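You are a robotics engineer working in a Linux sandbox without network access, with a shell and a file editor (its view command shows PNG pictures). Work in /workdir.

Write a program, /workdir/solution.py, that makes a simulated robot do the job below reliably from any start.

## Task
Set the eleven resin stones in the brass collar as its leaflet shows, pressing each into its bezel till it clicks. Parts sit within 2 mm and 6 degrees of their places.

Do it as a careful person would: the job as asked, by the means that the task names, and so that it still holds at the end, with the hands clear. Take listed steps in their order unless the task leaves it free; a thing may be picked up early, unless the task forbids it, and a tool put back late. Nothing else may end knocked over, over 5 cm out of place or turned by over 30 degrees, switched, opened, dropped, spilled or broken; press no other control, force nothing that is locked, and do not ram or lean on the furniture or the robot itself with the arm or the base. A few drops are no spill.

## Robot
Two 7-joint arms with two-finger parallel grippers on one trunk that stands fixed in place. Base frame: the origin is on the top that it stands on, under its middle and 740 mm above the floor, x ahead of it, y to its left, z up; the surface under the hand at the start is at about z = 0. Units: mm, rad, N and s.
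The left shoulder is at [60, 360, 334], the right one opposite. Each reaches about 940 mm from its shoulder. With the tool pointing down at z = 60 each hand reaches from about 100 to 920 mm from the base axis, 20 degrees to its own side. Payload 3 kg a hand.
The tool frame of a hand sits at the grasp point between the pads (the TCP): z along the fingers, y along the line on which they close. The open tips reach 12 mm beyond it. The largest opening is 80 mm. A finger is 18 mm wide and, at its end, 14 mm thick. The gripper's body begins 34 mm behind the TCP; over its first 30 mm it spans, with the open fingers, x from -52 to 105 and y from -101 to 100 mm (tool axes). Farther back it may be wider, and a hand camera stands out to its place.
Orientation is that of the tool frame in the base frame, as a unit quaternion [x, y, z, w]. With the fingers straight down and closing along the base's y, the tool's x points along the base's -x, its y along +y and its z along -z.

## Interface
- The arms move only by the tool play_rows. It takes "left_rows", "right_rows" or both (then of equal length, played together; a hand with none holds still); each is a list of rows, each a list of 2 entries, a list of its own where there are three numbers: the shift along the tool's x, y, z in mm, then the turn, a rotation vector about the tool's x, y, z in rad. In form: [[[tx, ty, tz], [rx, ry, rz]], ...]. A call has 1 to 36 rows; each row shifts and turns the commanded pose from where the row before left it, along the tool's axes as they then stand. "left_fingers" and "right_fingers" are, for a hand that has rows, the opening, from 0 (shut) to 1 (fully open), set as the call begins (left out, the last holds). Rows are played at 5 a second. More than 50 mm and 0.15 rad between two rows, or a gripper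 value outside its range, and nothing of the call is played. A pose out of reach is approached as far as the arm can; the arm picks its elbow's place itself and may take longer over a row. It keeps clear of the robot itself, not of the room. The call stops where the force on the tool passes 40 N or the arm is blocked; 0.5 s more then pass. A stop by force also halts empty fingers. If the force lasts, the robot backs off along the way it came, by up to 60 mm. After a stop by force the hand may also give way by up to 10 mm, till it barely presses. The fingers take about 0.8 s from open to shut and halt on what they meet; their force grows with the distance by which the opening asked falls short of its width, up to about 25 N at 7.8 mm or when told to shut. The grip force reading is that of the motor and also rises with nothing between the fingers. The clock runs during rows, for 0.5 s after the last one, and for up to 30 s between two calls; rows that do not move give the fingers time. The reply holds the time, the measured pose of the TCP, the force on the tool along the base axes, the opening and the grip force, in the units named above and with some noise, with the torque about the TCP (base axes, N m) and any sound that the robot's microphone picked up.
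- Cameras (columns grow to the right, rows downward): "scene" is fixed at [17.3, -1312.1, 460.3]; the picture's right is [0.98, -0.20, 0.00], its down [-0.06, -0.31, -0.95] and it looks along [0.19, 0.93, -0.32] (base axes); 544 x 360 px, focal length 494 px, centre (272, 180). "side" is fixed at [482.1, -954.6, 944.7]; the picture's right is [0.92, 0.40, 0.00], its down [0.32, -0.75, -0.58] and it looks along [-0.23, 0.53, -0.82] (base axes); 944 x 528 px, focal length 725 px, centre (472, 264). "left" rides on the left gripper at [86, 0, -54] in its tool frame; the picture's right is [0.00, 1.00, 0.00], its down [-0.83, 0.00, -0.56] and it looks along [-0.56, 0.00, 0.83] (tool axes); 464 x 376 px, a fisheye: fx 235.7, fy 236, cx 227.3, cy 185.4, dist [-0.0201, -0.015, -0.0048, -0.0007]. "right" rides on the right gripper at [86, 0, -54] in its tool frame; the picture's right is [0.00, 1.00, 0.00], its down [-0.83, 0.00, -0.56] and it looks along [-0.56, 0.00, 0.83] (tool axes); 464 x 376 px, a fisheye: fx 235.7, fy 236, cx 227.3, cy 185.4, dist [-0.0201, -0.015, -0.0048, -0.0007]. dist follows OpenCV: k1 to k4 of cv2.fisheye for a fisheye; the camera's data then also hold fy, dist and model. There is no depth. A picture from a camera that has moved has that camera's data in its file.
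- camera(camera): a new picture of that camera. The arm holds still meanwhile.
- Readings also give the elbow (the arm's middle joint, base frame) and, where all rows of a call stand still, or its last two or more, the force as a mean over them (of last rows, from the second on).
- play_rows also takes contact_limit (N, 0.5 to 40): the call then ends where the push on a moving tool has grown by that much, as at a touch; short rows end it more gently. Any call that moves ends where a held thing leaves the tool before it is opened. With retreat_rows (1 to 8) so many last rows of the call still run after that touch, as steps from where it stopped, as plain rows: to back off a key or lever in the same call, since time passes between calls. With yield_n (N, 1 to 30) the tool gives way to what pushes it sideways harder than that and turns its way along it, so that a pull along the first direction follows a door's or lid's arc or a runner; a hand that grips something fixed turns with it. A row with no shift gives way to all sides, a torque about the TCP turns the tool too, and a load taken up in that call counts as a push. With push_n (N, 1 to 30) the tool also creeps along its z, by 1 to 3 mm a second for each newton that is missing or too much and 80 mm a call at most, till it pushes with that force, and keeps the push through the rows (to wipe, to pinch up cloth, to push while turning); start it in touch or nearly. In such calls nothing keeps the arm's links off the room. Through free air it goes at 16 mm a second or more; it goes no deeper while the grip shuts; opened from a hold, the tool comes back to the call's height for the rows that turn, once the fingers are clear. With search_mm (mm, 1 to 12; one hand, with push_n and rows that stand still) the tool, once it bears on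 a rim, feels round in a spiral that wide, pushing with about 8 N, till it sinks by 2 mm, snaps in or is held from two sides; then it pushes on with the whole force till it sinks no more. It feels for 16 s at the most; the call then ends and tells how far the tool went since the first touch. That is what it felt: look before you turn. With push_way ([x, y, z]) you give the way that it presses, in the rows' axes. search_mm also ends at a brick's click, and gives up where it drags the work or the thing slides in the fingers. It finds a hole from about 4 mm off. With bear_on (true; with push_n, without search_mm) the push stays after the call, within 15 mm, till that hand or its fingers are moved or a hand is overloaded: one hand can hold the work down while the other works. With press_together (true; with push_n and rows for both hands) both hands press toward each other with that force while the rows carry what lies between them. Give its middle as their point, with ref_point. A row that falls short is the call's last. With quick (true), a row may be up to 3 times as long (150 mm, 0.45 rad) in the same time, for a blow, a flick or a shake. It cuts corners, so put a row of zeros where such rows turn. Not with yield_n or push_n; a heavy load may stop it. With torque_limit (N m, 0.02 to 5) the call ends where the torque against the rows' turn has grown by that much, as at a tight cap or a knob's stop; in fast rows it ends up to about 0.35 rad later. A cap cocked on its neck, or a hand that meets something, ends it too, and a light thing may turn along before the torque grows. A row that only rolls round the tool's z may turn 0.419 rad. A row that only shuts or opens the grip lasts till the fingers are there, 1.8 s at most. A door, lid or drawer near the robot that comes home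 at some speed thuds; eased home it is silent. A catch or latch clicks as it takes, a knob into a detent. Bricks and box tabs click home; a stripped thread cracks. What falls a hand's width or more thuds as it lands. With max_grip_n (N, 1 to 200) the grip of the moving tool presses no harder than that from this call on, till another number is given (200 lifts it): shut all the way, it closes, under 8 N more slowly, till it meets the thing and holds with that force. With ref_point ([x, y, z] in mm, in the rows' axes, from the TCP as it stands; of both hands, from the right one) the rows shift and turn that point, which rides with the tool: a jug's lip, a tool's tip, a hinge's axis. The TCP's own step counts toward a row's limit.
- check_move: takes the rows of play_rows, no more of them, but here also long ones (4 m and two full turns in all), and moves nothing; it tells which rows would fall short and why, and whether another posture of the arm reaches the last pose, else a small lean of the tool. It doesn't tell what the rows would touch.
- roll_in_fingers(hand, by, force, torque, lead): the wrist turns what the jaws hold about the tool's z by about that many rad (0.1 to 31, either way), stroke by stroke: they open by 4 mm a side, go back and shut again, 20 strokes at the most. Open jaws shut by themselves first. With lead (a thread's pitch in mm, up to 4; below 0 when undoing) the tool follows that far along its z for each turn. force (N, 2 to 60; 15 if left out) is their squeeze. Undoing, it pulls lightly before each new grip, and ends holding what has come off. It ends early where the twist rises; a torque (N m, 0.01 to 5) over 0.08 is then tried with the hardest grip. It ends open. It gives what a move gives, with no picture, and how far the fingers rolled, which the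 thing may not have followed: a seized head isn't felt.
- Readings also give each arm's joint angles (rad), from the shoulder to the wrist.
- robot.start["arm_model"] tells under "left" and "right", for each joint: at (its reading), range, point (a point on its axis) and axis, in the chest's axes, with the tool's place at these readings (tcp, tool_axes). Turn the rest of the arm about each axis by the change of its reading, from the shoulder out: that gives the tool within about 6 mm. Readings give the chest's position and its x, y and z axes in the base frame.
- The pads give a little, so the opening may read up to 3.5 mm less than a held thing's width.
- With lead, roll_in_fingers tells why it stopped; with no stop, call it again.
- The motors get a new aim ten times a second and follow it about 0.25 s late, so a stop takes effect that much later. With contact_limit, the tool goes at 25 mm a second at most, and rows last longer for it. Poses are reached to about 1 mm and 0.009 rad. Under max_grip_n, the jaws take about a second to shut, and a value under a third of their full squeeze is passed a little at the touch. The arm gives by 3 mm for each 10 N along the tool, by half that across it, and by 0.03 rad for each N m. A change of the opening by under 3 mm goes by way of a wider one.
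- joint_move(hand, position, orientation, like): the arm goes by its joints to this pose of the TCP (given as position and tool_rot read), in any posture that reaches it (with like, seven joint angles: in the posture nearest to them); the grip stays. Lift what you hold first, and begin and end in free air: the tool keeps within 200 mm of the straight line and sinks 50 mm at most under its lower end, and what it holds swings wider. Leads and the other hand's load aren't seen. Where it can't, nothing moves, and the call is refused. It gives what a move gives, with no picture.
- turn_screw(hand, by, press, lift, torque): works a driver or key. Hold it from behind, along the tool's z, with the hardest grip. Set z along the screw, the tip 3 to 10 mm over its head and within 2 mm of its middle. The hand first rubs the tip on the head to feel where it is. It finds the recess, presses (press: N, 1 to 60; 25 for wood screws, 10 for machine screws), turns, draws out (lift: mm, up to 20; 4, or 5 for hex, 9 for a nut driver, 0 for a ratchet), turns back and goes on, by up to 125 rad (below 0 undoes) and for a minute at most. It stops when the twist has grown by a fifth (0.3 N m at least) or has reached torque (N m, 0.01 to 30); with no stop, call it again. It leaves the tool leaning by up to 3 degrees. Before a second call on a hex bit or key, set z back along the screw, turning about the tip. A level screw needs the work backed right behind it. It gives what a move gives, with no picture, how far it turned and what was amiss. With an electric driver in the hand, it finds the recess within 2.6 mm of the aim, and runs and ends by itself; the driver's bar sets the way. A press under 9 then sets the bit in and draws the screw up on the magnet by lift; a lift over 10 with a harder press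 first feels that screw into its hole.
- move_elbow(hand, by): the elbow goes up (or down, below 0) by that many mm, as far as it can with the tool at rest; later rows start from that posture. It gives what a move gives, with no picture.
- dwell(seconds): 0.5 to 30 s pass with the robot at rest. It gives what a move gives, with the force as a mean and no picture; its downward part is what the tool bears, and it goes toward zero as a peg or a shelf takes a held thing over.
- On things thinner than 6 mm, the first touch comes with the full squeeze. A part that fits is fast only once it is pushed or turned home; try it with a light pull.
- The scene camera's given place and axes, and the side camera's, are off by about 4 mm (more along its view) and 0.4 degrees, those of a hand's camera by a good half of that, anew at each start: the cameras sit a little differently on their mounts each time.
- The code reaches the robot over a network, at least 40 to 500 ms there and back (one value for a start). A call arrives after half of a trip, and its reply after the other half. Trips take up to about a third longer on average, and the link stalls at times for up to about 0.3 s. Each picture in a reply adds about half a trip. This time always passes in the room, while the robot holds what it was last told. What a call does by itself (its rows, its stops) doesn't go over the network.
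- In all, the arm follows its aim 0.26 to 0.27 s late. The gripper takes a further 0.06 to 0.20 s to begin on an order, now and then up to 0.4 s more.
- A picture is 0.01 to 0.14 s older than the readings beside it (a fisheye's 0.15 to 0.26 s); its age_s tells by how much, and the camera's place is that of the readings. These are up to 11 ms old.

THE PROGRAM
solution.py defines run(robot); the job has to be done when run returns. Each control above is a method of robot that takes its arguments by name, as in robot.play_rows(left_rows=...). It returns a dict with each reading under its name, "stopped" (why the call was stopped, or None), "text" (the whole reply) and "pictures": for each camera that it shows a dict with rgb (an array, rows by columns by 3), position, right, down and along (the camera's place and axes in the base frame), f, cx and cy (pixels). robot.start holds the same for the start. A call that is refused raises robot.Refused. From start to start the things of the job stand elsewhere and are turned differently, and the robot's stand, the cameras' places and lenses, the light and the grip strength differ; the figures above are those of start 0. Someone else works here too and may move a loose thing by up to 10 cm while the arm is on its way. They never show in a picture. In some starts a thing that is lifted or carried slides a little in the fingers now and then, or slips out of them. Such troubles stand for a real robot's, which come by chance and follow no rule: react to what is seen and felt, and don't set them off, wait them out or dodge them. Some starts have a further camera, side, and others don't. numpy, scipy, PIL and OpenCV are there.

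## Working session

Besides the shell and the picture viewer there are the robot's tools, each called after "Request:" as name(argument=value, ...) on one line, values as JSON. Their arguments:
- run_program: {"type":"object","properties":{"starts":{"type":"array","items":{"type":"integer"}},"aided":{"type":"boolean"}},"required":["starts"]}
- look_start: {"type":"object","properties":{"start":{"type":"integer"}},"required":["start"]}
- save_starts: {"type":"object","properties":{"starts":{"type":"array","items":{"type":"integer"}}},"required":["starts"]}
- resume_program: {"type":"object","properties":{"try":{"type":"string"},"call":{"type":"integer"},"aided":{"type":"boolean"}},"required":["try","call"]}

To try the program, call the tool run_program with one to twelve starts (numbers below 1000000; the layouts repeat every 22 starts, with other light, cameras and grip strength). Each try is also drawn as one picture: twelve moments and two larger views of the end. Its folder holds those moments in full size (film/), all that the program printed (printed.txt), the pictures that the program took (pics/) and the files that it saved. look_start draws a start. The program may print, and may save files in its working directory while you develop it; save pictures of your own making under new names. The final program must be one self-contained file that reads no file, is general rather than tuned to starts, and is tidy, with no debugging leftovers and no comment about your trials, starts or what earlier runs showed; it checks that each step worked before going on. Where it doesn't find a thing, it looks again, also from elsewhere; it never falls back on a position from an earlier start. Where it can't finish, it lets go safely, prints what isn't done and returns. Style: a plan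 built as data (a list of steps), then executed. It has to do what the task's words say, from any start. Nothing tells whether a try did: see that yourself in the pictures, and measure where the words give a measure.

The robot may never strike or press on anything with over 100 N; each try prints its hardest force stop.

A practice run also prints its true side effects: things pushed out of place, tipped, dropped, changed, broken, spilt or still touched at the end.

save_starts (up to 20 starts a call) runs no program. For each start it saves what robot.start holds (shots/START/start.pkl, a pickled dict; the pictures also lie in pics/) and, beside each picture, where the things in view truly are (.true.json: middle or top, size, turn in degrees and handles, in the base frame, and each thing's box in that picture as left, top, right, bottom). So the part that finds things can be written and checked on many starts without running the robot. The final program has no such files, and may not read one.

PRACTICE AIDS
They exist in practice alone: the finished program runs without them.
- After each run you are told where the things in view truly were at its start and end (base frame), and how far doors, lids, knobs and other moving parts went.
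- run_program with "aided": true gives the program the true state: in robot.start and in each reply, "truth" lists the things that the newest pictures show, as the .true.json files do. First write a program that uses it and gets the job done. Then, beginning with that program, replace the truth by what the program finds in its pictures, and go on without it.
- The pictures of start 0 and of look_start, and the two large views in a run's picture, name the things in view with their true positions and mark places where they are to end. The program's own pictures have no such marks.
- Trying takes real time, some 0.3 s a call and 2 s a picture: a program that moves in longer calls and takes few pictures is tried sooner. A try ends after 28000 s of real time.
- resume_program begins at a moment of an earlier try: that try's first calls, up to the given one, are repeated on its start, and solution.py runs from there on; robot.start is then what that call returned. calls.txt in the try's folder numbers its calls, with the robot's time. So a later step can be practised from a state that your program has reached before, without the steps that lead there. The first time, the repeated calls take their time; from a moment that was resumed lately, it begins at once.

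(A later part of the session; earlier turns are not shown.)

Request:
run_program(starts=[25,28,34,37,41,30], aided=true)

```text
start 25: the program ran to its end; ended at 794 s after 349 calls; force stops 0; side effects: none; picture: runs/016_start25/film.png
truly, at the start (base frame, mm): oval teal stone middle [411.0, -441.0, 6.0], turned -40.0 degrees; square orange stone middle [118.0, -78.0, 6.0], turned -72.0 degrees; square orange stone middle [170.0, -250.0, 6.0], turned -120.0 degrees; oval purple stone middle [352.0, -356.0, 6.0], turned -46.0 degrees; oval purple stone middle [202.0, -79.0, 6.0], turned -154.0 degrees; round red stone middle [167.0, -350.0, 6.0], turned -81.0 degrees; round red stone middle [365.0, -41.0, 6.0], turned -117.0 degrees; round blue stone middle [265.0, -45.0, 6.0], turned -80.0 degrees; round blue stone middle [195.0, -294.0, 6.0], turned -81.0 degrees; six-sided green stone middle [419.0, -5.0, 6.0], turned -98.0 degrees; six-sided green stone middle [284.0, 49.0, 6.0], turned -20.0 degrees; collar leaflet middle [586.0, -169.0, 133.0], turned -91.0 degrees; comb bar middle [365.0, 150.0, 10.0], turned -90.0 degrees; clasp tin middle [290.0, -585.0, 9.0], turned -90.0 degrees; purple bead vial middle [290.0, -645.0, 23.0], turned -90.0 degrees; brass collar middle [358.0, -190.0, 23.0], turned -90.0 degrees
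truly, at the end (base frame, mm): oval teal stone middle [300.0, -191.0, 30.0], turned 90.0 degrees; square orange stone middle [311.0, -227.0, 29.0], turned 0.0 degrees; square orange stone middle [310.0, -154.0, 29.0], turned -90.0 degrees; oval purple stone middle [352.0, -356.0, 6.0], turned -46.0 degrees; oval purple stone middle [361.0, 34.0, 6.0], turned 131.0 degrees; round red stone middle [282.0, -435.0, 6.0], turned 11.0 degrees; round red stone middle [365.0, -41.0, 6.0], turned -117.0 degrees; round blue stone middle [265.0, -45.0, 6.0], turned -80.0 degrees; round blue stone middle [246.0, -139.0, 26.0], turned -93.0 degrees; six-sided green stone middle [419.0, -5.0, 6.0], turned -98.0 degrees; six-sided green stone middle [284.0, 49.0, 6.0], turned -20.0 degrees; comb bar middle [365.0, 150.0, 10.0], turned -90.0 degrees; loom cheek middle [264.0, 186.0, 26.0], turned -86.0 degrees; warp roller middle [373.0, 210.0, 12.0], turned -90.0 degrees; brass collar middle [357.0, -190.0, 23.0], turned -90.0 degrees; loom cheek middle [206.0, 186.0, 26.0], turned -94.0 degrees
lay out the blue stones: the arm stopped 25 mm short (stopped in row 11 (right hand): the held thing left the tool; the commanded pose is now the measured one)
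set the middle teal stone: the teal stone sits askew in the fingers
set the left purple stone: the purple stone sits askew in the fingers
recover: stones not in sight: purple
set the left purple stone: the purple stone lies out of the hand's reach
recover: stones not in sight: purple
set the left purple stone: the purple stone lies out of the hand's reach
recover: stones not in sight: purple
set the left purple stone: the purple stone lies out of the hand's reach
recover: stones not in sight: purple
set the left purple stone: the purple stone lies out of the hand's reach
recover: stones not in sight: purple
set the left purple stone: the purple stone lies out of the hand's reach
recover: stones not in sight: purple
set the left purple stone: the purple stone lies out of the hand's reach
recover: stones not in sight: purple
Not done: set the left purple stone; set the right purple stone; set the left red stone; set the right red stone; set the left blue stone; set the right blue stone; set the left green stone; set the right green stone; check the collar

start 28: the program ran to its end; ended at 455 s after 349 calls; force stops 1, the hardest at 40 N; side effects: none; picture: runs/016_start28/film.png
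truly, at the start (base frame, mm): oval teal stone middle [362.0, -638.0, 6.0], turned -40.0 degrees; square orange stone middle [147.0, -230.0, 6.0], turned -84.0 degrees; square orange stone middle [309.0, -591.0, 6.0], turned -143.0 degrees; oval purple stone middle [334.0, -541.0, 6.0], turned -53.0 degrees; oval purple stone middle [248.0, -216.0, 6.0], turned -170.0 degrees; round red stone middle [205.0, -519.0, 6.0], turned -114.0 degrees; round red stone middle [402.0, -192.0, 6.0], turned -74.0 degrees; round blue stone middle [180.0, -349.0, 6.0], turned -100.0 degrees; round blue stone middle [179.0, -578.0, 6.0], turned -110.0 degrees; six-sided green stone middle [354.0, -236.0, 6.0], turned -63.0 degrees; six-sided green stone middle [290.0, -163.0, 6.0], turned -51.0 degrees; vial stopper middle [95.0, -814.0, 9.0], turned 90.0 degrees; orange bead vial middle [170.0, -785.0, 23.0], turned -90.0 degrees; vial stopper middle [95.0, -870.0, 9.0], turned 90.0 degrees; green bead vial middle [170.0, -845.0, 23.0], turned -90.0 degrees; teal bead vial middle [230.0, -785.0, 23.0], turned -90.0 degrees
truly, at the end (base frame, mm): oval teal stone middle [300.0, -391.0, 30.0], turned -89.0 degrees; square orange stone middle [147.0, -230.0, 6.0], turned -84.0 degrees; square orange stone middle [309.0, -591.0, 6.0], turned -143.0 degrees; oval purple stone middle [382.0, -555.0, 6.0], turned -30.0 degrees; oval purple stone middle [248.0, -216.0, 6.0], turned -170.0 degrees; round red stone middle [205.0, -519.0, 6.0], turned -114.0 degrees; round red stone middle [402.0, -192.0, 6.0], turned -74.0 degrees; round blue stone middle [362.0, -167.0, 6.0], turned 141.0 degrees; round blue stone middle [179.0, -578.0, 6.0], turned -110.0 degrees; six-sided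 green stone middle [354.0, -236.0, 6.0], turned -63.0 degrees; six-sided green stone middle [290.0, -163.0, 6.0], turned -51.0 degrees; brass collar middle [357.0, -390.0, 23.0], turned -90.0 degrees; collar leaflet middle [591.0, -424.0, 133.0], turned -92.0 degrees; loom leaflet middle [614.0, 205.0, 133.0], turned -90.0 degrees; comb bar middle [365.0, -50.0, 10.0], turned -90.0 degrees; white bead pot middle [475.0, 263.0, 16.0], turned -90.0 degrees
lay out the orange stones: the orange stone is not where it was
lay out the orange stones: the orange stone is not where it was
lay out the orange stones: the orange stone is not where it was
lay out the orange stones: the orange stone is not where it was
lay out the blue stones: the hand was held up (stopped in row 9 (right hand): the force on the tool passed its limit at 40 N (the readings are from after the stop); the commanded pose is now the measured one)
set the left orange stone: the orange stone is not where it was
set the left orange stone: the orange stone is not where it was
set the left orange stone: the orange stone is not where it was
set the left orange stone: the orange stone is not where it was
set the left orange stone: the orange stone is not where it was
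set the left orange stone: the orange stone is not where it was
set the left orange stone: the orange stone is not where it was
Not done: set the left orange stone; set the right orange stone; set the left purple stone; set the right purple stone; set the left red stone; set the right red stone; set the left blue stone; set the right blue stone; set the left green stone; set the right green stone; check the collar

start 34: the program ran to its end; ended at 422 s after 133 calls; force stops 0; side effects: none; picture: runs/016_start34/film.png
truly, at the start (base frame, mm): oval teal stone middle [178.0, -612.0, 6.0], turned -9.0 degrees; square orange stone middle [177.0, -351.0, 6.0], turned -55.0 degrees; square orange stone middle [216.0, -497.0, 6.0], turned -163.0 degrees; oval purple stone middle [348.0, -559.0, 6.0], turned -60.0 degrees; oval purple stone middle [116.0, -207.0, 6.0], turned -154.0 degrees; round red stone middle [159.0, -537.0, 6.0], turned -73.0 degrees; round red stone middle [470.0, -174.0, 6.0], turned -110.0 degrees; round blue stone middle [319.0, -204.0, 6.0], turned -87.0 degrees; round blue stone middle [305.0, -657.0, 6.0], turned -100.0 degrees; six-sided green stone middle [363.0, -240.0, 6.0], turned -76.0 degrees; six-sided green stone middle [278.0, -172.0, 6.0], turned -18.0 degrees; vial stopper middle [95.0, -814.0, 9.0], turned 90.0 degrees; orange bead vial middle [170.0, -785.0, 23.0], turned -90.0 degrees; green bead vial middle [170.0, -845.0, 23.0], turned -90.0 degrees; vial stopper middle [95.0, -870.0, 9.0], turned 90.0 degrees; blue thread spool middle [475.0, 90.0, 18.0], turned -90.0 degrees
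truly, at the end (base frame, mm): oval teal stone middle [178.0, -612.0, 6.0], turned -9.0 degrees; square orange stone middle [183.0, -304.0, 6.0], turned -55.0 degrees; square orange stone middle [209.0, -487.0, 6.0], turned -163.0 degrees; oval purple stone middle [348.0, -559.0, 6.0], turned -60.0 degrees; oval purple stone middle [116.0, -207.0, 6.0], turned -154.0 degrees; round red stone middle [159.0, -537.0, 6.0], turned -73.0 degrees; round red stone middle [470.0, -174.0, 6.0], turned -110.0 degrees; round blue stone middle [319.0, -204.0, 6.0], turned -87.0 degrees; round blue stone middle [305.0, -657.0, 6.0], turned -100.0 degrees; six-sided green stone middle [363.0, -240.0, 6.0], turned -76.0 degrees; six-sided green stone middle [278.0, -172.0, 6.0], turned -18.0 degrees; brass collar middle [358.0, -390.0, 23.0], turned -90.0 degrees; loom cheek middle [206.0, -14.0, 26.0], turned -94.0 degrees; loom cheek middle [264.0, -14.0, 26.0], turned -86.0 degrees; comb bar middle [365.0, -50.0, 10.0], turned -90.0 degrees; warp roller middle [373.0, 10.0, 12.0], turned -90.0 degrees
lay out the orange stones: the fingertip missed the orange stone
lay out the orange stones: the fingertip missed the orange stone
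lay out the orange stones: there is no close view of the orange stone
lay out the orange stones: there is no close view of the orange stone
lay out the red stones: there is no close view of the red stone
lay out the red stones: there is no close view of the red stone
lay out the red stones: there is no close view of the red stone
lay out the red stones: there is no close view of the red stone
set the middle teal stone: the teal stone lies out of the hand's reach
set the middle teal stone: the teal stone lies out of the hand's reach
set the middle teal stone: the teal stone lies out of the hand's reach
set the middle teal stone: the teal stone lies out of the hand's reach
set the middle teal stone: the teal stone lies out of the hand's reach
set the middle teal stone: the teal stone lies out of the hand's reach
set the middle teal stone: the teal stone lies out of the hand's reach
Not done: set the middle teal stone; set the left orange stone; set the right orange stone; set the left purple stone; set the right purple stone; set the left red stone; set the right red stone; set the left blue stone; set the right blue stone; set the left green stone; set the right green stone; check the collar

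start 37: the program ran to its end; ended at 560 s after 371 calls; force stops 0; side effects: none; picture: runs/016_start37/film.png
truly, at the start (base frame, mm): oval teal stone middle [162.0, -603.0, 6.0], turned -42.0 degrees; square orange stone middle [141.0, -225.0, 6.0], turned -45.0 degrees; square orange stone middle [301.0, -570.0, 6.0], turned -142.0 degrees; oval purple stone middle [363.0, -560.0, 6.0], turned -35.0 degrees; oval purple stone middle [197.0, -177.0, 6.0], turned -129.0 degrees; round red stone middle [221.0, -521.0, 6.0], turned -127.0 degrees; round red stone middle [257.0, -187.0, 6.0], turned -71.0 degrees; round blue stone middle [167.0, -337.0, 6.0], turned -88.0 degrees; round blue stone middle [270.0, -624.0, 6.0], turned -117.0 degrees; six-sided green stone middle [395.0, -252.0, 6.0], turned -90.0 degrees; six-sided green stone middle [352.0, -206.0, 6.0], turned -19.0 degrees; blue thread spool middle [475.0, 90.0, 18.0], turned -90.0 degrees; warp roller middle [373.0, 10.0, 12.0], turned -90.0 degrees; comb bar middle [365.0, -50.0, 10.0], turned -90.0 degrees; red bead pot middle [475.0, 147.0, 16.0], turned -90.0 degrees; vial stopper middle [95.0, -814.0, 9.0], turned 90.0 degrees
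truly, at the end (base frame, mm): oval teal stone middle [300.0, -389.0, 30.0], turned 91.0 degrees; square orange stone middle [311.0, -352.0, 29.0], turned -90.0 degrees; square orange stone middle [310.0, -426.0, 29.0], turned 179.0 degrees; oval purple stone middle [331.0, -455.0, 30.0], turned -88.0 degrees; oval purple stone middle [333.0, -324.0, 30.0], turned 80.0 degrees; round red stone middle [362.0, -471.0, 30.0], turned -157.0 degrees; round red stone middle [364.0, -308.0, 30.0], turned -143.0 degrees; round blue stone middle [269.0, -367.0, 30.0], turned 74.0 degrees; round blue stone middle [268.0, -410.0, 30.0], turned -63.0 degrees; six-sided green stone middle [291.0, -324.0, 29.0], turned 149.0 degrees; six-sided green stone middle [289.0, -453.0, 29.0], turned -31.0 degrees; brass collar middle [357.0, -390.0, 23.0], turned -91.0 degrees; collar leaflet middle [583.0, -419.0, 133.0], turned -89.0 degrees; loom leaflet middle [614.0, 205.0, 133.0], turned -90.0 degrees; comb bar middle [365.0, -50.0, 10.0], turned -90.0 degrees; white bead pot middle [475.0, 263.0, 16.0], turned -90.0 degrees
All eleven stones are set.

start 41: the program ran to its end; ended at 727 s after 476 calls; force stops 0; side effects: none; picture: runs/016_start41/film.png
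truly, at the start (base frame, mm): oval teal stone middle [382.0, -444.0, 6.0], turned -58.0 degrees; square orange stone middle [354.0, -13.0, 6.0], turned -52.0 degrees; square orange stone middle [317.0, -407.0, 6.0], turned -113.0 degrees; oval purple stone middle [296.0, -348.0, 6.0], turned -80.0 degrees; oval purple stone middle [161.0, 44.0, 6.0], turned -162.0 degrees; round red stone middle [107.0, -257.0, 6.0], turned -68.0 degrees; round red stone middle [239.0, -28.0, 6.0], turned -78.0 degrees; round blue stone middle [201.0, -140.0, 6.0], turned -62.0 degrees; round blue stone middle [182.0, -284.0, 6.0], turned -105.0 degrees; six-sided green stone middle [436.0, 0.0, 6.0], turned -81.0 degrees; six-sided green stone middle [167.0, -57.0, 6.0], turned -45.0 degrees; collar leaflet middle [602.0, -175.0, 133.0], turned -87.0 degrees; clasp tin middle [290.0, -585.0, 9.0], turned -90.0 degrees; teal bead vial middle [230.0, -585.0, 23.0], turned -90.0 degrees; purple bead vial middle [290.0, -645.0, 23.0], turned -90.0 degrees; orange bead vial middle [170.0, -585.0, 23.0], turned -90.0 degrees
truly, at the end (base frame, mm): oval teal stone middle [300.0, -191.0, 30.0], turned -90.0 degrees; square orange stone middle [310.0, -154.0, 29.0], turned 0.0 degrees; square orange stone middle [311.0, -227.0, 29.0], turned 1.0 degrees; oval purple stone middle [333.0, -256.0, 30.0], turned -90.0 degrees; oval purple stone middle [332.0, -125.0, 30.0], turned -91.0 degrees; round red stone middle [363.0, -272.0, 30.0], turned 179.0 degrees; round red stone middle [362.0, -108.0, 30.0], turned -103.0 degrees; round blue stone middle [268.0, -170.0, 30.0], turned -96.0 degrees; round blue stone middle [268.0, -212.0, 30.0], turned -159.0 degrees; six-sided green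 stone middle [290.0, -256.0, 29.0], turned -30.0 degrees; six-sided green stone middle [289.0, -126.0, 29.0], turned 30.0 degrees; brass collar middle [357.0, -190.0, 23.0], turned -90.0 degrees; collar leaflet middle [602.0, -175.0, 133.0], turned -87.0 degrees; loom leaflet middle [614.0, 405.0, 133.0], turned -90.0 degrees; blue thread spool middle [475.0, 290.0, 18.0], turned -90.0 degrees; clasp tin middle [290.0, -585.0, 9.0], turned -90.0 degrees
lay out the green stones: the green stone slipped out of the fingers
set the right orange stone: the arm stopped 13 mm short (stopped in row 1 (right hand): the held thing left the tool; the commanded pose is now the measured one)
All eleven stones are set.

start 30: the program ran to its end; ended at 738 s after 412 calls; force stops 0; side effects: none; picture: runs/016_start30/film.png
truly, at the start (base frame, mm): oval teal stone middle [277.0, -625.0, 6.0], turned -56.0 degrees; square orange stone middle [148.0, -276.0, 6.0], turned -76.0 degrees; square orange stone middle [310.0, -580.0, 6.0], turned -109.0 degrees; oval purple stone middle [278.0, -538.0, 6.0], turned -12.0 degrees; oval purple stone middle [364.0, -245.0, 6.0], turned -114.0 degrees; round red stone middle [214.0, -462.0, 6.0], turned -93.0 degrees; round red stone middle [321.0, -235.0, 6.0], turned -106.0 degrees; round blue stone middle [185.0, -333.0, 6.0], turned -86.0 degrees; round blue stone middle [186.0, -575.0, 6.0], turned -80.0 degrees; six-sided green stone middle [394.0, -180.0, 6.0], turned -42.0 degrees; six-sided green stone middle [180.0, -193.0, 6.0], turned -52.0 degrees; blue thread spool middle [475.0, 90.0, 18.0], turned -90.0 degrees; comb bar middle [365.0, -50.0, 10.0], turned -90.0 degrees; warp roller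 middle [373.0, 10.0, 12.0], turned -90.0 degrees; vial stopper middle [95.0, -814.0, 9.0], turned 90.0 degrees; orange bead vial middle [170.0, -785.0, 23.0], turned -90.0 degrees
truly, at the end (base frame, mm): oval teal stone middle [300.0, -392.0, 30.0], turned -89.0 degrees; square orange stone middle [310.0, -355.0, 29.0], turned 1.0 degrees; square orange stone middle [311.0, -428.0, 31.0], turned -179.0 degrees; oval purple stone middle [333.0, -457.0, 30.0], turned 99.0 degrees; oval purple stone middle [331.0, -325.0, 30.0], turned -91.0 degrees; round red stone middle [364.0, -472.0, 30.0], turned -113.0 degrees; round red stone middle [361.0, -309.0, 30.0], turned -175.0 degrees; round blue stone middle [268.0, -414.0, 30.0], turned 70.0 degrees; round blue stone middle [268.0, -371.0, 30.0], turned -16.0 degrees; six-sided green stone middle [280.0, -557.0, 6.0], turned -43.0 degrees; six-sided green stone middle [288.0, -327.0, 30.0], turned -148.0 degrees; brass collar middle [357.0, -390.0, 23.0], turned -89.0 degrees; collar leaflet middle [589.0, -404.0, 133.0], turned -88.0 degrees; loom leaflet middle [614.0, 205.0, 133.0], turned -90.0 degrees; comb bar middle [365.0, -50.0, 10.0], turned -90.0 degrees; white bead pot middle [475.0, 263.0, 16.0], turned -90.0 degrees
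set the right green stone: the green stone sits askew in the fingers
set the right green stone: no green stone is in sight
set the right green stone: no green stone is in sight
set the right green stone: no green stone is in sight
set the right green stone: no green stone is in sight
set the right green stone: no green stone is in sight
set the right green stone: no green stone is in sight
Not done: set the right green stone; check the collar
```

```bash
cd /workdir && ls && wc -l src/*.py && cat src/a_parts.py
```

```text
ba.py
ba2.py
ba3.pkl
ba3.py
build.sh
col.py
crops.py
dv.py
ed.py
exp.py
exp2.py
geo.py
lib0.py
montage.py
pics
rake.py
rake2.py
rake3.py
rm.py
rm2.py
rm3.py
runs
shots
sm.py
solution.py
src
st.py
st2.py
start0
tp.py
tv.py
v
xcore.py
  259 src/a_parts.py
  251 src/b_vision.py
  317 src/c_plan.py
  105 src/d_arm.py
  438 src/e_job.py
   46 src/z_dev.py
 1416 total
"""Set the eleven resin stones in the brass collar, in the order of its leaflet.

The right arm does the work and its hand camera does the looking. Lengths are in mm and angles
in degrees. A pose of the tool is (x, y, z, yaw, pitch, roll): all angles zero is fingers down,
closing along y, and pitch tilts the fingertips towards the side that carries the camera.
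"""
import itertools
from dataclasses import dataclass, replace
from functools import cache

import cv2
import numpy as np
from scipy.ndimage import gaussian_filter1d, map_coordinates
from scipy.optimize import least_squares
from scipy.spatial.transform import Rotation


class Setback(Exception):
    """A step did not go as intended."""


def wrap(angle, period=360.0):
    return (angle + period / 2) % period - period / 2


def heading(yaw):
    yaw = np.radians(yaw)
    return np.stack([np.cos(yaw), np.sin(yaw), 0 * yaw], axis=-1)


def spin(yaw):
    return np.array([heading(yaw), heading(yaw + 90), UP]).T


def length(vectors):
    return np.linalg.norm(vectors, axis=-1)


def unit(vectors):
    return vectors / length(vectors)[..., None]


def at_height(points, z):
    return np.c_[points[:, :2], np.broadcast_to(z, len(points))]


UP = np.array([0.0, 0.0, 1.0])


# The stones and the collar ------------------------------------------------------------------

WALL = 8.0          # height of a stone's upright side


@dataclass(frozen=True)
class Cut:
    """A kind of stone: half sizes a and b along its own x and y, no sides if it is domed."""
    name: str
    sides: int
    a: float
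    b: float
    height: float
    hues: tuple         # the range of its hue
    saturation: float   # the least saturation
    tint: tuple         # weights of red, green and blue that set it off from other things

    @property
    def period(self):
        """The turn that leaves the outline as it was, or None for a round stone."""
        return 360 / self.sides if self.sides else 180 if self.a != self.b else None

    def outline(self):
        if self.sides:
            turns = (np.arange(self.sides) + 0.5) * 360 / self.sides
            return heading(turns) * self.a / np.cos(np.pi / self.sides)
        return heading(np.arange(0, 360, 12)) * [self.a, self.b, 0]

    def layers(self):
        """(scale of the outline, height) from the foot to the top."""
        if self.sides:
            return [(1, 0), (1, WALL), (0.75, (WALL + self.height) / 2), (0.5, self.height)]
        dome = [(np.cos(t), WALL + (self.height - WALL) * np.sin(t)) for t in (0, 0.4, 0.8, 1.3)]
        return [(1, 0)] + dome

    def corners(self):
        outline = self.outline()
        return np.vstack([at_height(outline * scale, z) for scale, z in self.layers()])

    def width(self, yaw):
        """Width between fingers whose tool is turned by yaw against the stone."""
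        return 2 * (self.outline() @ heading(yaw + 90)).max()

    def rim(self, outside, count=30):
        """Points that far outside the outline, and the outward normals there."""
        if self.sides:
            reach = self.a * np.tan(np.pi / self.sides) * np.linspace(-0.7, 0.7, count // self.sides)
            turns = np.repeat(np.arange(self.sides) * 360 / self.sides, len(reach))
            normals = heading(turns)
            points = self.a * normals + np.tile(reach, self.sides)[:, None] * np.cross(UP, normals)
        else:
            points = self.outline()
            normals = unit(points / [self.a ** 2, self.b ** 2, 1])
        return points + outside * normals, normals


TEAL = Cut("teal", 0, 15.0, 11.0, 13.0, (160, 200), 0.25, (-1.0, 0.5, 0.5))
ORANGE = Cut("orange", 4, 9.0, 9.0, 12.0, (14, 32), 0.42, (1.0, -1.4, 0.4))
PURPLE = Cut("purple", 0, 11.5, 8.0, 13.0, (246, 310), 0.22, (0.4, -1.0, 0.6))
RED = Cut("red", 0, 8.0, 8.0, 13.0, (-25, 14), 0.35, (1.0, -1.2, 0.2))
BLUE = Cut("blue", 0, 10.5, 10.5, 13.0, (204, 244), 0.33, (-0.5, -0.5, 1.0))
GREEN = Cut("green", 6, 10.4, 10.4, 12.0, (90, 156), 0.24, (-0.6, 1.0, -0.4))
CUTS = (TEAL, ORANGE, PURPLE, RED, BLUE, GREEN)


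@dataclass(eq=False)
class Stone:
    cut: Cut
    foot: np.ndarray    # middle of its underside
    yaw: float
    match: float = 1.0  # how well its picture fits the cut, 0 to 1

    def corners(self):
        return self.cut.corners() @ spin(self.yaw).T + self.foot

    def among(self, others, within):
        """Whether one of the others is of the same cut and lies that near."""
        return any(other.cut is self.cut and length(other.foot - self.foot) < within for other in others)


@dataclass(frozen=True)
class Bezel:
    cut: Cut
    x: float
    y: float

    def __str__(self):
        return ("middle " if self.y == 0 else "left " if self.y > 0 else "right ") + self.cut.name


# The collar's own frame: origin under the teal bezel at table height, x towards the clasp.
BEZELS = [Bezel(TEAL, 0.0, 0.0)] + [
    Bezel(cut, x, side * y)
    for cut, x, y in ((ORANGE, 10.15, 36.75), (PURPLE, 31.9, 65.65), (RED, 62.4, 81.8),
                      (BLUE, -32.1, 21.35), (GREEN, -10.8, 64.8))
    for side in (1, -1)]
BOARD_TOP, SEAT, PLATE_TOP, RIM_TOP, PIN_TOP = 19.0, 23.0, 23.6, 26.3, 31.0
BOARD = (-69.5, 181.0, 125.0)                       # from x, to x, half width
OUTER_EDGE = (48.5, 100.9, 106.7)                   # ellipses: middle x, half length, half width
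INNER_EDGE = (89.7, 70.0, 69.3)
PLATE_END = 81.0
NECK = np.array([67.0, 0.0, BOARD_TOP])             # bare board inside the collar
PINS = ((-55.0, 0.0), (-11.0, 88.7), (56.0, 107.7), (82.0, 88.0), (168.0, 0.0))
LEAFLET_FOOT, LEAFLET_SLOPE, LEAFLET_TOP = 187.0, 1.6, 270.0
BENCH_HALF_WIDTH, CLUTTER_TOP = 338.0, 55.0         # other people's things stand beyond the bench


def in_ellipse(x, y, ellipse, grow=0.0):
    middle, a, b = ellipse
    return np.hypot((x - middle) / (a + grow), y / (b + grow)) < 1


def on_plate(x, y):
    return in_ellipse(x, y, OUTER_EDGE) & ~in_ellipse(x, y, INNER_EDGE) & (x < PLATE_END)


def on_board(x, y, grow=0.0):
    return (x > BOARD[0] - grow) & (x < BOARD[1] + grow) & (np.abs(y) < BOARD[2] + grow)


def rim_lines():
    """Points along the tops of all the bezels' rims, and the normals there."""
    rims = [b.cut.rim(1.3 if b.cut.sides else 1.1) for b in BEZELS]
    points = np.vstack([rim + [b.x, b.y, RIM_TOP] for b, (rim, _) in zip(BEZELS, rims)])
    return points, np.vstack([normals for _, normals in rims])


def plate_lines():
    """Points along the two edges of the brass plate, and the normals that point off it."""
    points, normals = [], []
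    for (middle, a, b), extent, sign in ((OUTER_EDGE, 103, 1), (INNER_EDGE, 74, -1)):
        ring = heading(180 + np.linspace(-extent, extent, 60))
        points.append(ring * [a, b, 0] + [middle, 0, PLATE_TOP])
        normals.append(sign * unit(ring * [b, a, 0]))
    return np.vstack(points), np.vstack(normals)


RIM_LINES, PLATE_LINES = rim_lines(), plate_lines()


@dataclass(frozen=True)
class Collar:
    origin: np.ndarray
    yaw: float

    def to_base(self, points):
        return np.asarray(points) @ spin(self.yaw).T + self.origin

    def to_own(self, points):
        return (np.asarray(points) - self.origin) @ spin(self.yaw)

    def shifted(self, x, y, yaw):
        return Collar(self.origin + [x, y, 0], self.yaw + yaw)

    def seated(self, bezel):
        return Stone(bezel.cut, self.to_base([bezel.x, bezel.y, SEAT]), self.yaw)


# The hand -----------------------------------------------------------------------------------

TIP, PAD, FINGER, FULL_OPENING = 12.0, 9.0, 14.0, 80.0
LENS = np.array([86.0, 0.0, -54.0])


def axes_of(pose):
    return Rotation.from_euler("ZXY", pose[..., [3, 5, 4]] + [0, 0, 180], degrees=True).as_matrix()


def pose_of(position, quaternion):
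    yaw, roll, pitch = Rotation.from_quat(quaternion).as_euler("ZXY", degrees=True)
    return np.r_[position, yaw, wrap(pitch - 180), roll]


def moved(pose, shift):
    return pose + np.r_[shift, 0, 0, 0]


def placing(in_tool, point, angles):
    """The pose with these angles that puts a point of the tool at a point of the room."""
    pose = np.insert(np.array(angles, float), [0, 0, 0], 0.0, axis=-1)
    pose[..., :3] = point - axes_of(pose) @ in_tool
    return pose


def shell(low, high, spacing):
    """Points over the faces of a box."""
    lines = [np.linspace(a, b, int(np.ceil((b - a) / spacing)) + 1) for a, b in zip(low, high)]
    points = np.array(list(itertools.product(*lines)))
    return points[((points == low) | (points == high)).any(axis=1)]


def finger_points():
    """One shut finger: a straight tip, then a shank that slants outwards."""
    points = shell((-PAD, 0, -34), (PAD, FINGER, TIP), 4.6)
    points[:, 1] += np.clip(-6 - points[:, 2], 0, 20)
    return points


FINGER_POINTS = finger_points()
BODY_BOXES = (((-20, -101, -46), (20, 101, -34), 9), ((-31, -101, -90), (31, 101, -46), 14),
              ((-52, -17, -82), (-31, 17, -47), 9), ((-50, -50, -260), (50, 50, -110), 50))
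CAMERA_POINTS = np.array([(x, y, z) for x, z in ((111, -66), (96, -49), (90, -84), (76, -69))
                          for y in (-12.5, 0, 12.5)])
BODY_POINTS = np.vstack([shell(*box) for box in BODY_BOXES] + [CAMERA_POINTS])
BODY_EDGES = np.vstack([shell(low, high, 36) for low, high, _ in BODY_BOXES[:3]] + [CAMERA_POINTS])


def fingers(opening):
    left = FINGER_POINTS + [0, opening / 2, 0]
    return left, left * [1, -1, 1]
```

```bash
cd /workdir && cat src/b_vision.py
```

```text
# Looking ------------------------------------------------------------------------------------

class Shot:
    """A picture of the hand camera, with its colours balanced on the white body of the hand."""

    def __init__(self, picture, pose, opening, mount):
        self.data = picture
        left, _, right = np.linalg.svd(np.array([picture[k] for k in ("right", "down", "along")]).T)
        self.given_axes = left @ right
        self.remount(mount)
        rgb = picture["rgb"].astype(np.float32)
        rows, columns = rgb.shape[:2]
        white = np.median(rgb[-20:, columns // 3:-columns // 3].reshape(-1, 3), axis=0) + 1
        self.rgb = rgb * np.clip(white.mean() / white, 0.9, 1.1).astype(np.float32)
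        smooth = cv2.GaussianBlur(self.rgb, (0, 0), 0.7)
        self.hue = wrap(cv2.cvtColor(smooth, cv2.COLOR_RGB2HSV)[..., 0] - 150) + 150
        self.saturation = np.ptp(smooth, axis=2) / (smooth.max(axis=2) + 8)
        self.free = self.unhidden(pose, opening)

    def remount(self, mount):
        """Correct the camera's place by a shift and a rotation vector in its own axes."""
        self.origin = np.array(self.data["position"]) + self.given_axes @ mount[:3]
        self.axes = self.given_axes @ Rotation.from_rotvec(mount[3:], degrees=True).as_matrix()

    def bent(self, angle):
        return angle * np.polyval(np.r_[self.data["dist"][::-1], 1], angle ** 2)

    def project(self, points):
        local = (points - self.origin) @ self.axes
        radius = np.hypot(local[..., 0], local[..., 1]) + 1e-9
        scale = self.bent(np.minimum(np.arctan2(radius, local[..., 2]), 1.4)) / radius
        data = self.data
        return local[..., :2] * scale[..., None] * [data["f"], data["fy"]] + [data["cx"], data["cy"]]

    def locate(self, pixel, z):
        """The point at height z that shows at this pixel."""
        data = self.data
        offset = (pixel - [data["cx"], data["cy"]]) / [data["f"], data["fy"]]
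        radius, angles = np.hypot(*offset) + 1e-9, np.linspace(0, 1.4, 400)
        angle = np.interp(radius, self.bent(angles), angles)
        ray = self.axes @ np.r_[offset / radius * np.sin(angle), np.cos(angle)]
        return self.origin + ray * (z - self.origin[2]) / min(ray[2], -0.05)

    def unhidden(self, pose, opening):
        """Mask of the pixels that show the room, not the hand or the lens's black border."""
        mask = np.zeros(self.hue.shape, np.uint8)
        cv2.circle(mask, (int(self.data["cx"]), int(self.data["cy"])), int(0.97 * self.data["f"]), 1, -1)
        for part in (*fingers(opening), shell((-31, -101, -60), (31, 101, -34), 20)):
            pixels = self.project(part @ axes_of(pose).T + pose[:3])
            cv2.fillConvexPoly(mask, cv2.convexHull(pixels.astype(np.int32)), 0)
        return cv2.erode(mask, np.ones((9, 9), np.uint8), borderValue=0)

    def shows(self, pixels):
        return self.sample(self.free, pixels, order=0) > 0

    def faces(self, stone):
        """Whether the picture shows all of the stone, and steeply enough to be trusted."""
        x, y, z = self.origin - stone.foot
        return np.hypot(x, y) < 0.8 * z and self.shows(self.project(stone.corners())).mean() > 0.8

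    @staticmethod
    def sample(image, pixels, order=1):
        return map_coordinates(image, [pixels[..., 1], pixels[..., 0]], order=order)

    def profiles(self, image, pixels, normals, reach):
        """The image's values along lines through the pixels, and the distances along them."""
        steps = np.arange(-reach, reach + 0.1, 0.25)
        return self.sample(image, pixels[:, None] + steps[:, None] * normals[:, None]), steps


def half_level(profiles):
    """Where each profile falls from its first level to its last, in pixels from its middle."""
    first, last = profiles[:, :3].mean(axis=1), profiles[:, -3:].mean(axis=1)
    share = np.clip((profiles - last[:, None]) / (first - last + 1e-6)[:, None], 0, 1)
    return (share.sum(axis=1) - profiles.shape[1] / 2) * 0.25, first, last


def spot_collar(shot):
    """A rough place of the collar from the shape of its brass plate, or None."""
    cell, half = 3.0, 42
    cells = np.arange(-170, 171) * cell
    x, y = np.meshgrid(cells + shot.origin[0], cells + shot.origin[1], indexing="ij")
    pixels = shot.project(np.dstack([x, y, np.full_like(x, PLATE_TOP)]))
    hue, saturation = shot.sample(shot.hue, pixels, 0), shot.sample(shot.saturation, pixels)
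    brass = (hue > 38) & (hue < 62) & (saturation > 0.42)
    bright = shot.sample(shot.rgb[..., 0], pixels)
    dark = (saturation < 0.25) & (bright < 100) & shot.shows(pixels)
    evidence = (brass * 1.0 - dark).astype(np.float32)
    u, v = np.meshgrid(*[np.arange(-half, half + 1) * cell] * 2, indexing="ij")
    best = (0.45, None)
    for yaw in range(-180, 180, 4):
        own = np.dstack([u, v, 0 * u]) @ spin(yaw) + [OUTER_EDGE[0], 0, 0]
        plate = on_plate(own[..., 0], own[..., 1])
        ground = in_ellipse(own[..., 0], own[..., 1], OUTER_EDGE, 14) & ~plate
        pattern = (plate / plate.sum() - ground / ground.sum()).astype(np.float32) / 2
        scores = cv2.matchTemplate(evidence, pattern, cv2.TM_CCORR)
        i, j = np.unravel_index(scores.argmax(), scores.shape)
        if scores[i, j] > best[0]:
            middle = np.array([x[i + half, 0], y[0, j + half], 0])
            best = (scores[i, j], Collar(middle - OUTER_EDGE[0] * heading(yaw), yaw))
    return best[1]


def trace_collar(shot, collar, reach):
    """Find the collar's lines within reach (pixels) of where they should be.

    Returns the points of the collar that were seen, their pixels and the lines' normals there.
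    """
    found = []
    for lines in (RIM_LINES, PLATE_LINES):
        own, outward = lines
        points = collar.to_base(own)
        pixels = shot.project(points)
        along = shot.project(collar.to_base(own + 0.1 * np.cross(UP, outward))) - pixels
        normals = unit(along[:, ::-1] * [-1, 1])
        if lines is RIM_LINES:
            values, steps = shot.profiles(1 - shot.saturation, pixels, normals, reach + 2)
            base = np.maximum(values[:, :3].mean(axis=1), values[:, -3:].mean(axis=1))
            rise = values.max(axis=1) - base
            weights = np.clip(values - (base + 0.35 * rise)[:, None], 0, None)
            offsets = weights @ steps / (weights.sum(axis=1) + 1e-9)
            good = (base < 0.65) & (rise > 0.1)
        else:
            offsets, brass, board = half_level(shot.profiles(shot.rgb[..., 0], pixels, normals, reach + 2)[0])
            side_hidden = ((shot.origin - points) * (outward @ spin(collar.yaw).T)).sum(axis=1) < 10
            good = (brass > 1.5 * board) & side_hidden
        good &= shot.shows(pixels)
        found.append((own[good], (pixels + offsets[:, None] * normals)[good], normals[good]))
    return [np.vstack(part) for part in zip(*found)]


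def fit_collar(shots, collar, reaches, mount=None):
    """Refine the collar's place and, if one is given, the camera's mount.

    Returns both, and the number of traced points in each picture that agree with the fit.
    """
    def apply(change):
        if mount is not None:
            for shot in shots:
                shot.remount(mount + change[3:])
        return collar.shifted(*change[:3])

    def misses(change):
        trial = apply(change)
        parts = [((shot.project(trial.to_base(own)) - pixels) * normals).sum(axis=1)
                 for shot, (own, pixels, normals) in zip(shots, traces)]
        return np.concatenate(parts + [0.1 * change])

    change = np.zeros(3 if mount is None else 9)
    for reach in reaches:
        traces = [trace_collar(shot, apply(change), reach) for shot in shots]
        change = least_squares(misses, change, loss="soft_l1", f_scale=0.3).x
    agreeing = (np.abs(misses(change)[:-len(change)]) < 0.7).sum() / len(shots)
    return apply(change), None if mount is None else mount + change[3:], agreeing


def silhouette(pixels, count=48):
    """Points spread round the hull of the pixels, as weights of them, and their normals."""
    hull = cv2.convexHull(pixels.astype(np.float32), returnPoints=False).ravel()
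    sides = pixels[np.roll(hull, -1)] - pixels[hull]
    ends = np.r_[0, np.cumsum(np.linalg.norm(sides, axis=1))]
    place = np.interp((np.arange(count) + 0.5) / count * ends[-1], ends, np.arange(len(ends)))
    side, weights = place.astype(int), np.zeros((count, len(pixels)))
    weights[np.arange(count), hull[side]] = 1 - place % 1
    weights[np.arange(count), np.roll(hull, -1)[side]] += place % 1
    return weights, unit(sides[side, ::-1] * [1, -1])


def fit_stone(shot, stone, reaches=(3, 2, 2), slide=None):
    """Refine a stone's place and turn on its outline in the picture; its height is kept.

    A stone between the pads can only move along slide, and only its two free ends count.
    """
    corners = stone.cut.corners()
    tint = shot.rgb @ np.array(stone.cut.tint, np.float32)
    brightness = shot.rgb.sum(axis=2) + 15

    def changed(change):
        if slide is not None:
            return Stone(stone.cut, stone.foot + change[0] * slide, stone.yaw)
        return Stone(stone.cut, stone.foot + [*change[:2], 0], stone.yaw + change[2])

    def pixels_at(change):
        trial = changed(change)
        return shot.project(corners @ spin(trial.yaw).T + trial.foot)

    def misses(change):
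        gaps = ((weights @ pixels_at(change) - edges) * normals).sum(axis=1) + change[3]
        return np.r_[gaps[sharp], change * [0.01, 0.01, 0.02, 0.3]]

    change = np.zeros(4)
    for reach in reaches:
        weights, normals = silhouette(pixels_at(change))
        if slide is not None:
            weights, normals = (part[np.abs(normals[:, 1]) > 0.75] for part in (weights, normals))
        expected = weights @ pixels_at(change) + change[3] * normals
        values, steps = shot.profiles(tint, expected, normals, reach + 2.5)
        share = values / shot.profiles(brightness, expected, normals, reach + 2.5)[0].clip(15)
        fall = -gaussian_filter1d(share, 3, axis=1, order=1)[:, 10:-10]
        steepest = fall.argmax(axis=1) + 10
        window = np.take_along_axis(values, steepest[:, None] + np.arange(-9, 10), axis=1)
        edges = expected + (steps[steepest] + half_level(window)[0])[:, None] * normals
        sharp = fall.max(axis=1) > 0.004
        change = least_squares(misses, change, loss="cauchy", f_scale=0.4).x
    return replace(changed(change), match=(np.abs(misses(change)[:-4]) < 0.8).sum() / len(sharp))


def patches(shot, cut):
    """The hulls of the picture's patches of that stone's colour."""
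    mask = (shot.hue > cut.hues[0]) & (shot.hue < cut.hues[1]) & (shot.saturation > cut.saturation)
    mask = cv2.morphologyEx(mask.astype(np.uint8), cv2.MORPH_OPEN, np.ones((3, 3), np.uint8))
    mask = cv2.morphologyEx(mask, cv2.MORPH_CLOSE, np.ones((3, 3), np.uint8))
    contours, _ = cv2.findContours(mask, cv2.RETR_EXTERNAL, cv2.CHAIN_APPROX_NONE)
    return [cv2.convexHull(c)[:, 0].astype(np.float32) for c in contours if cv2.contourArea(c) > 15]


def stone_from_patch(shot, cut, hull, floor):
    """The stone, lying at that height, that would give this patch; None if the size is wrong."""
    moments = cv2.moments(hull)
    middle = np.array([moments["m10"], moments["m01"]]) / moments["m00"]
    foot = shot.locate(middle, floor + 5.5) - 5.5 * UP
    ways = heading(np.arange(0, 360, 10))[:, :2].T
    guesses = [Stone(cut, foot, yaw) for yaw in np.arange(0, cut.period or 1, 7.5)]

    def unlikeness(stone):
        excess = (shot.project(stone.corners()) @ ways).max(axis=0) - (hull @ ways).max(axis=0)
        return np.std(excess + np.roll(excess, 18))

    guess = min(guesses, key=unlikeness)
    area = cv2.contourArea(cv2.convexHull(shot.project(guess.corners()).astype(np.float32)))
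    return fit_stone(shot, guess) if 0.4 < moments["m00"] / area < 1.6 else None


def find_stones(shot, collar):
    """The stones on and round the board that this picture shows."""
    def place(pixel, floor):
        return collar.to_own(shot.locate(pixel, collar.origin[2] + floor + 6))[:2]

    stones = []
    for cut in CUTS:
        for hull in patches(shot, cut):
            middle = hull.mean(axis=0)
            floor = 0.0
            if on_board(*place(middle, floor), grow=3):
                floor = RIM_TOP - 1 if on_plate(*place(middle, RIM_TOP - 1)) else BOARD_TOP
            x, y = place(middle, floor)
            if -280 < x < LEAFLET_FOOT + 15 and abs(y) < BENCH_HALF_WIDTH + 5:
                stones.append(stone_from_patch(shot, cut, hull, collar.origin[2] + floor))
    return [stone for stone in stones if stone and stone.match > 0.4]
```

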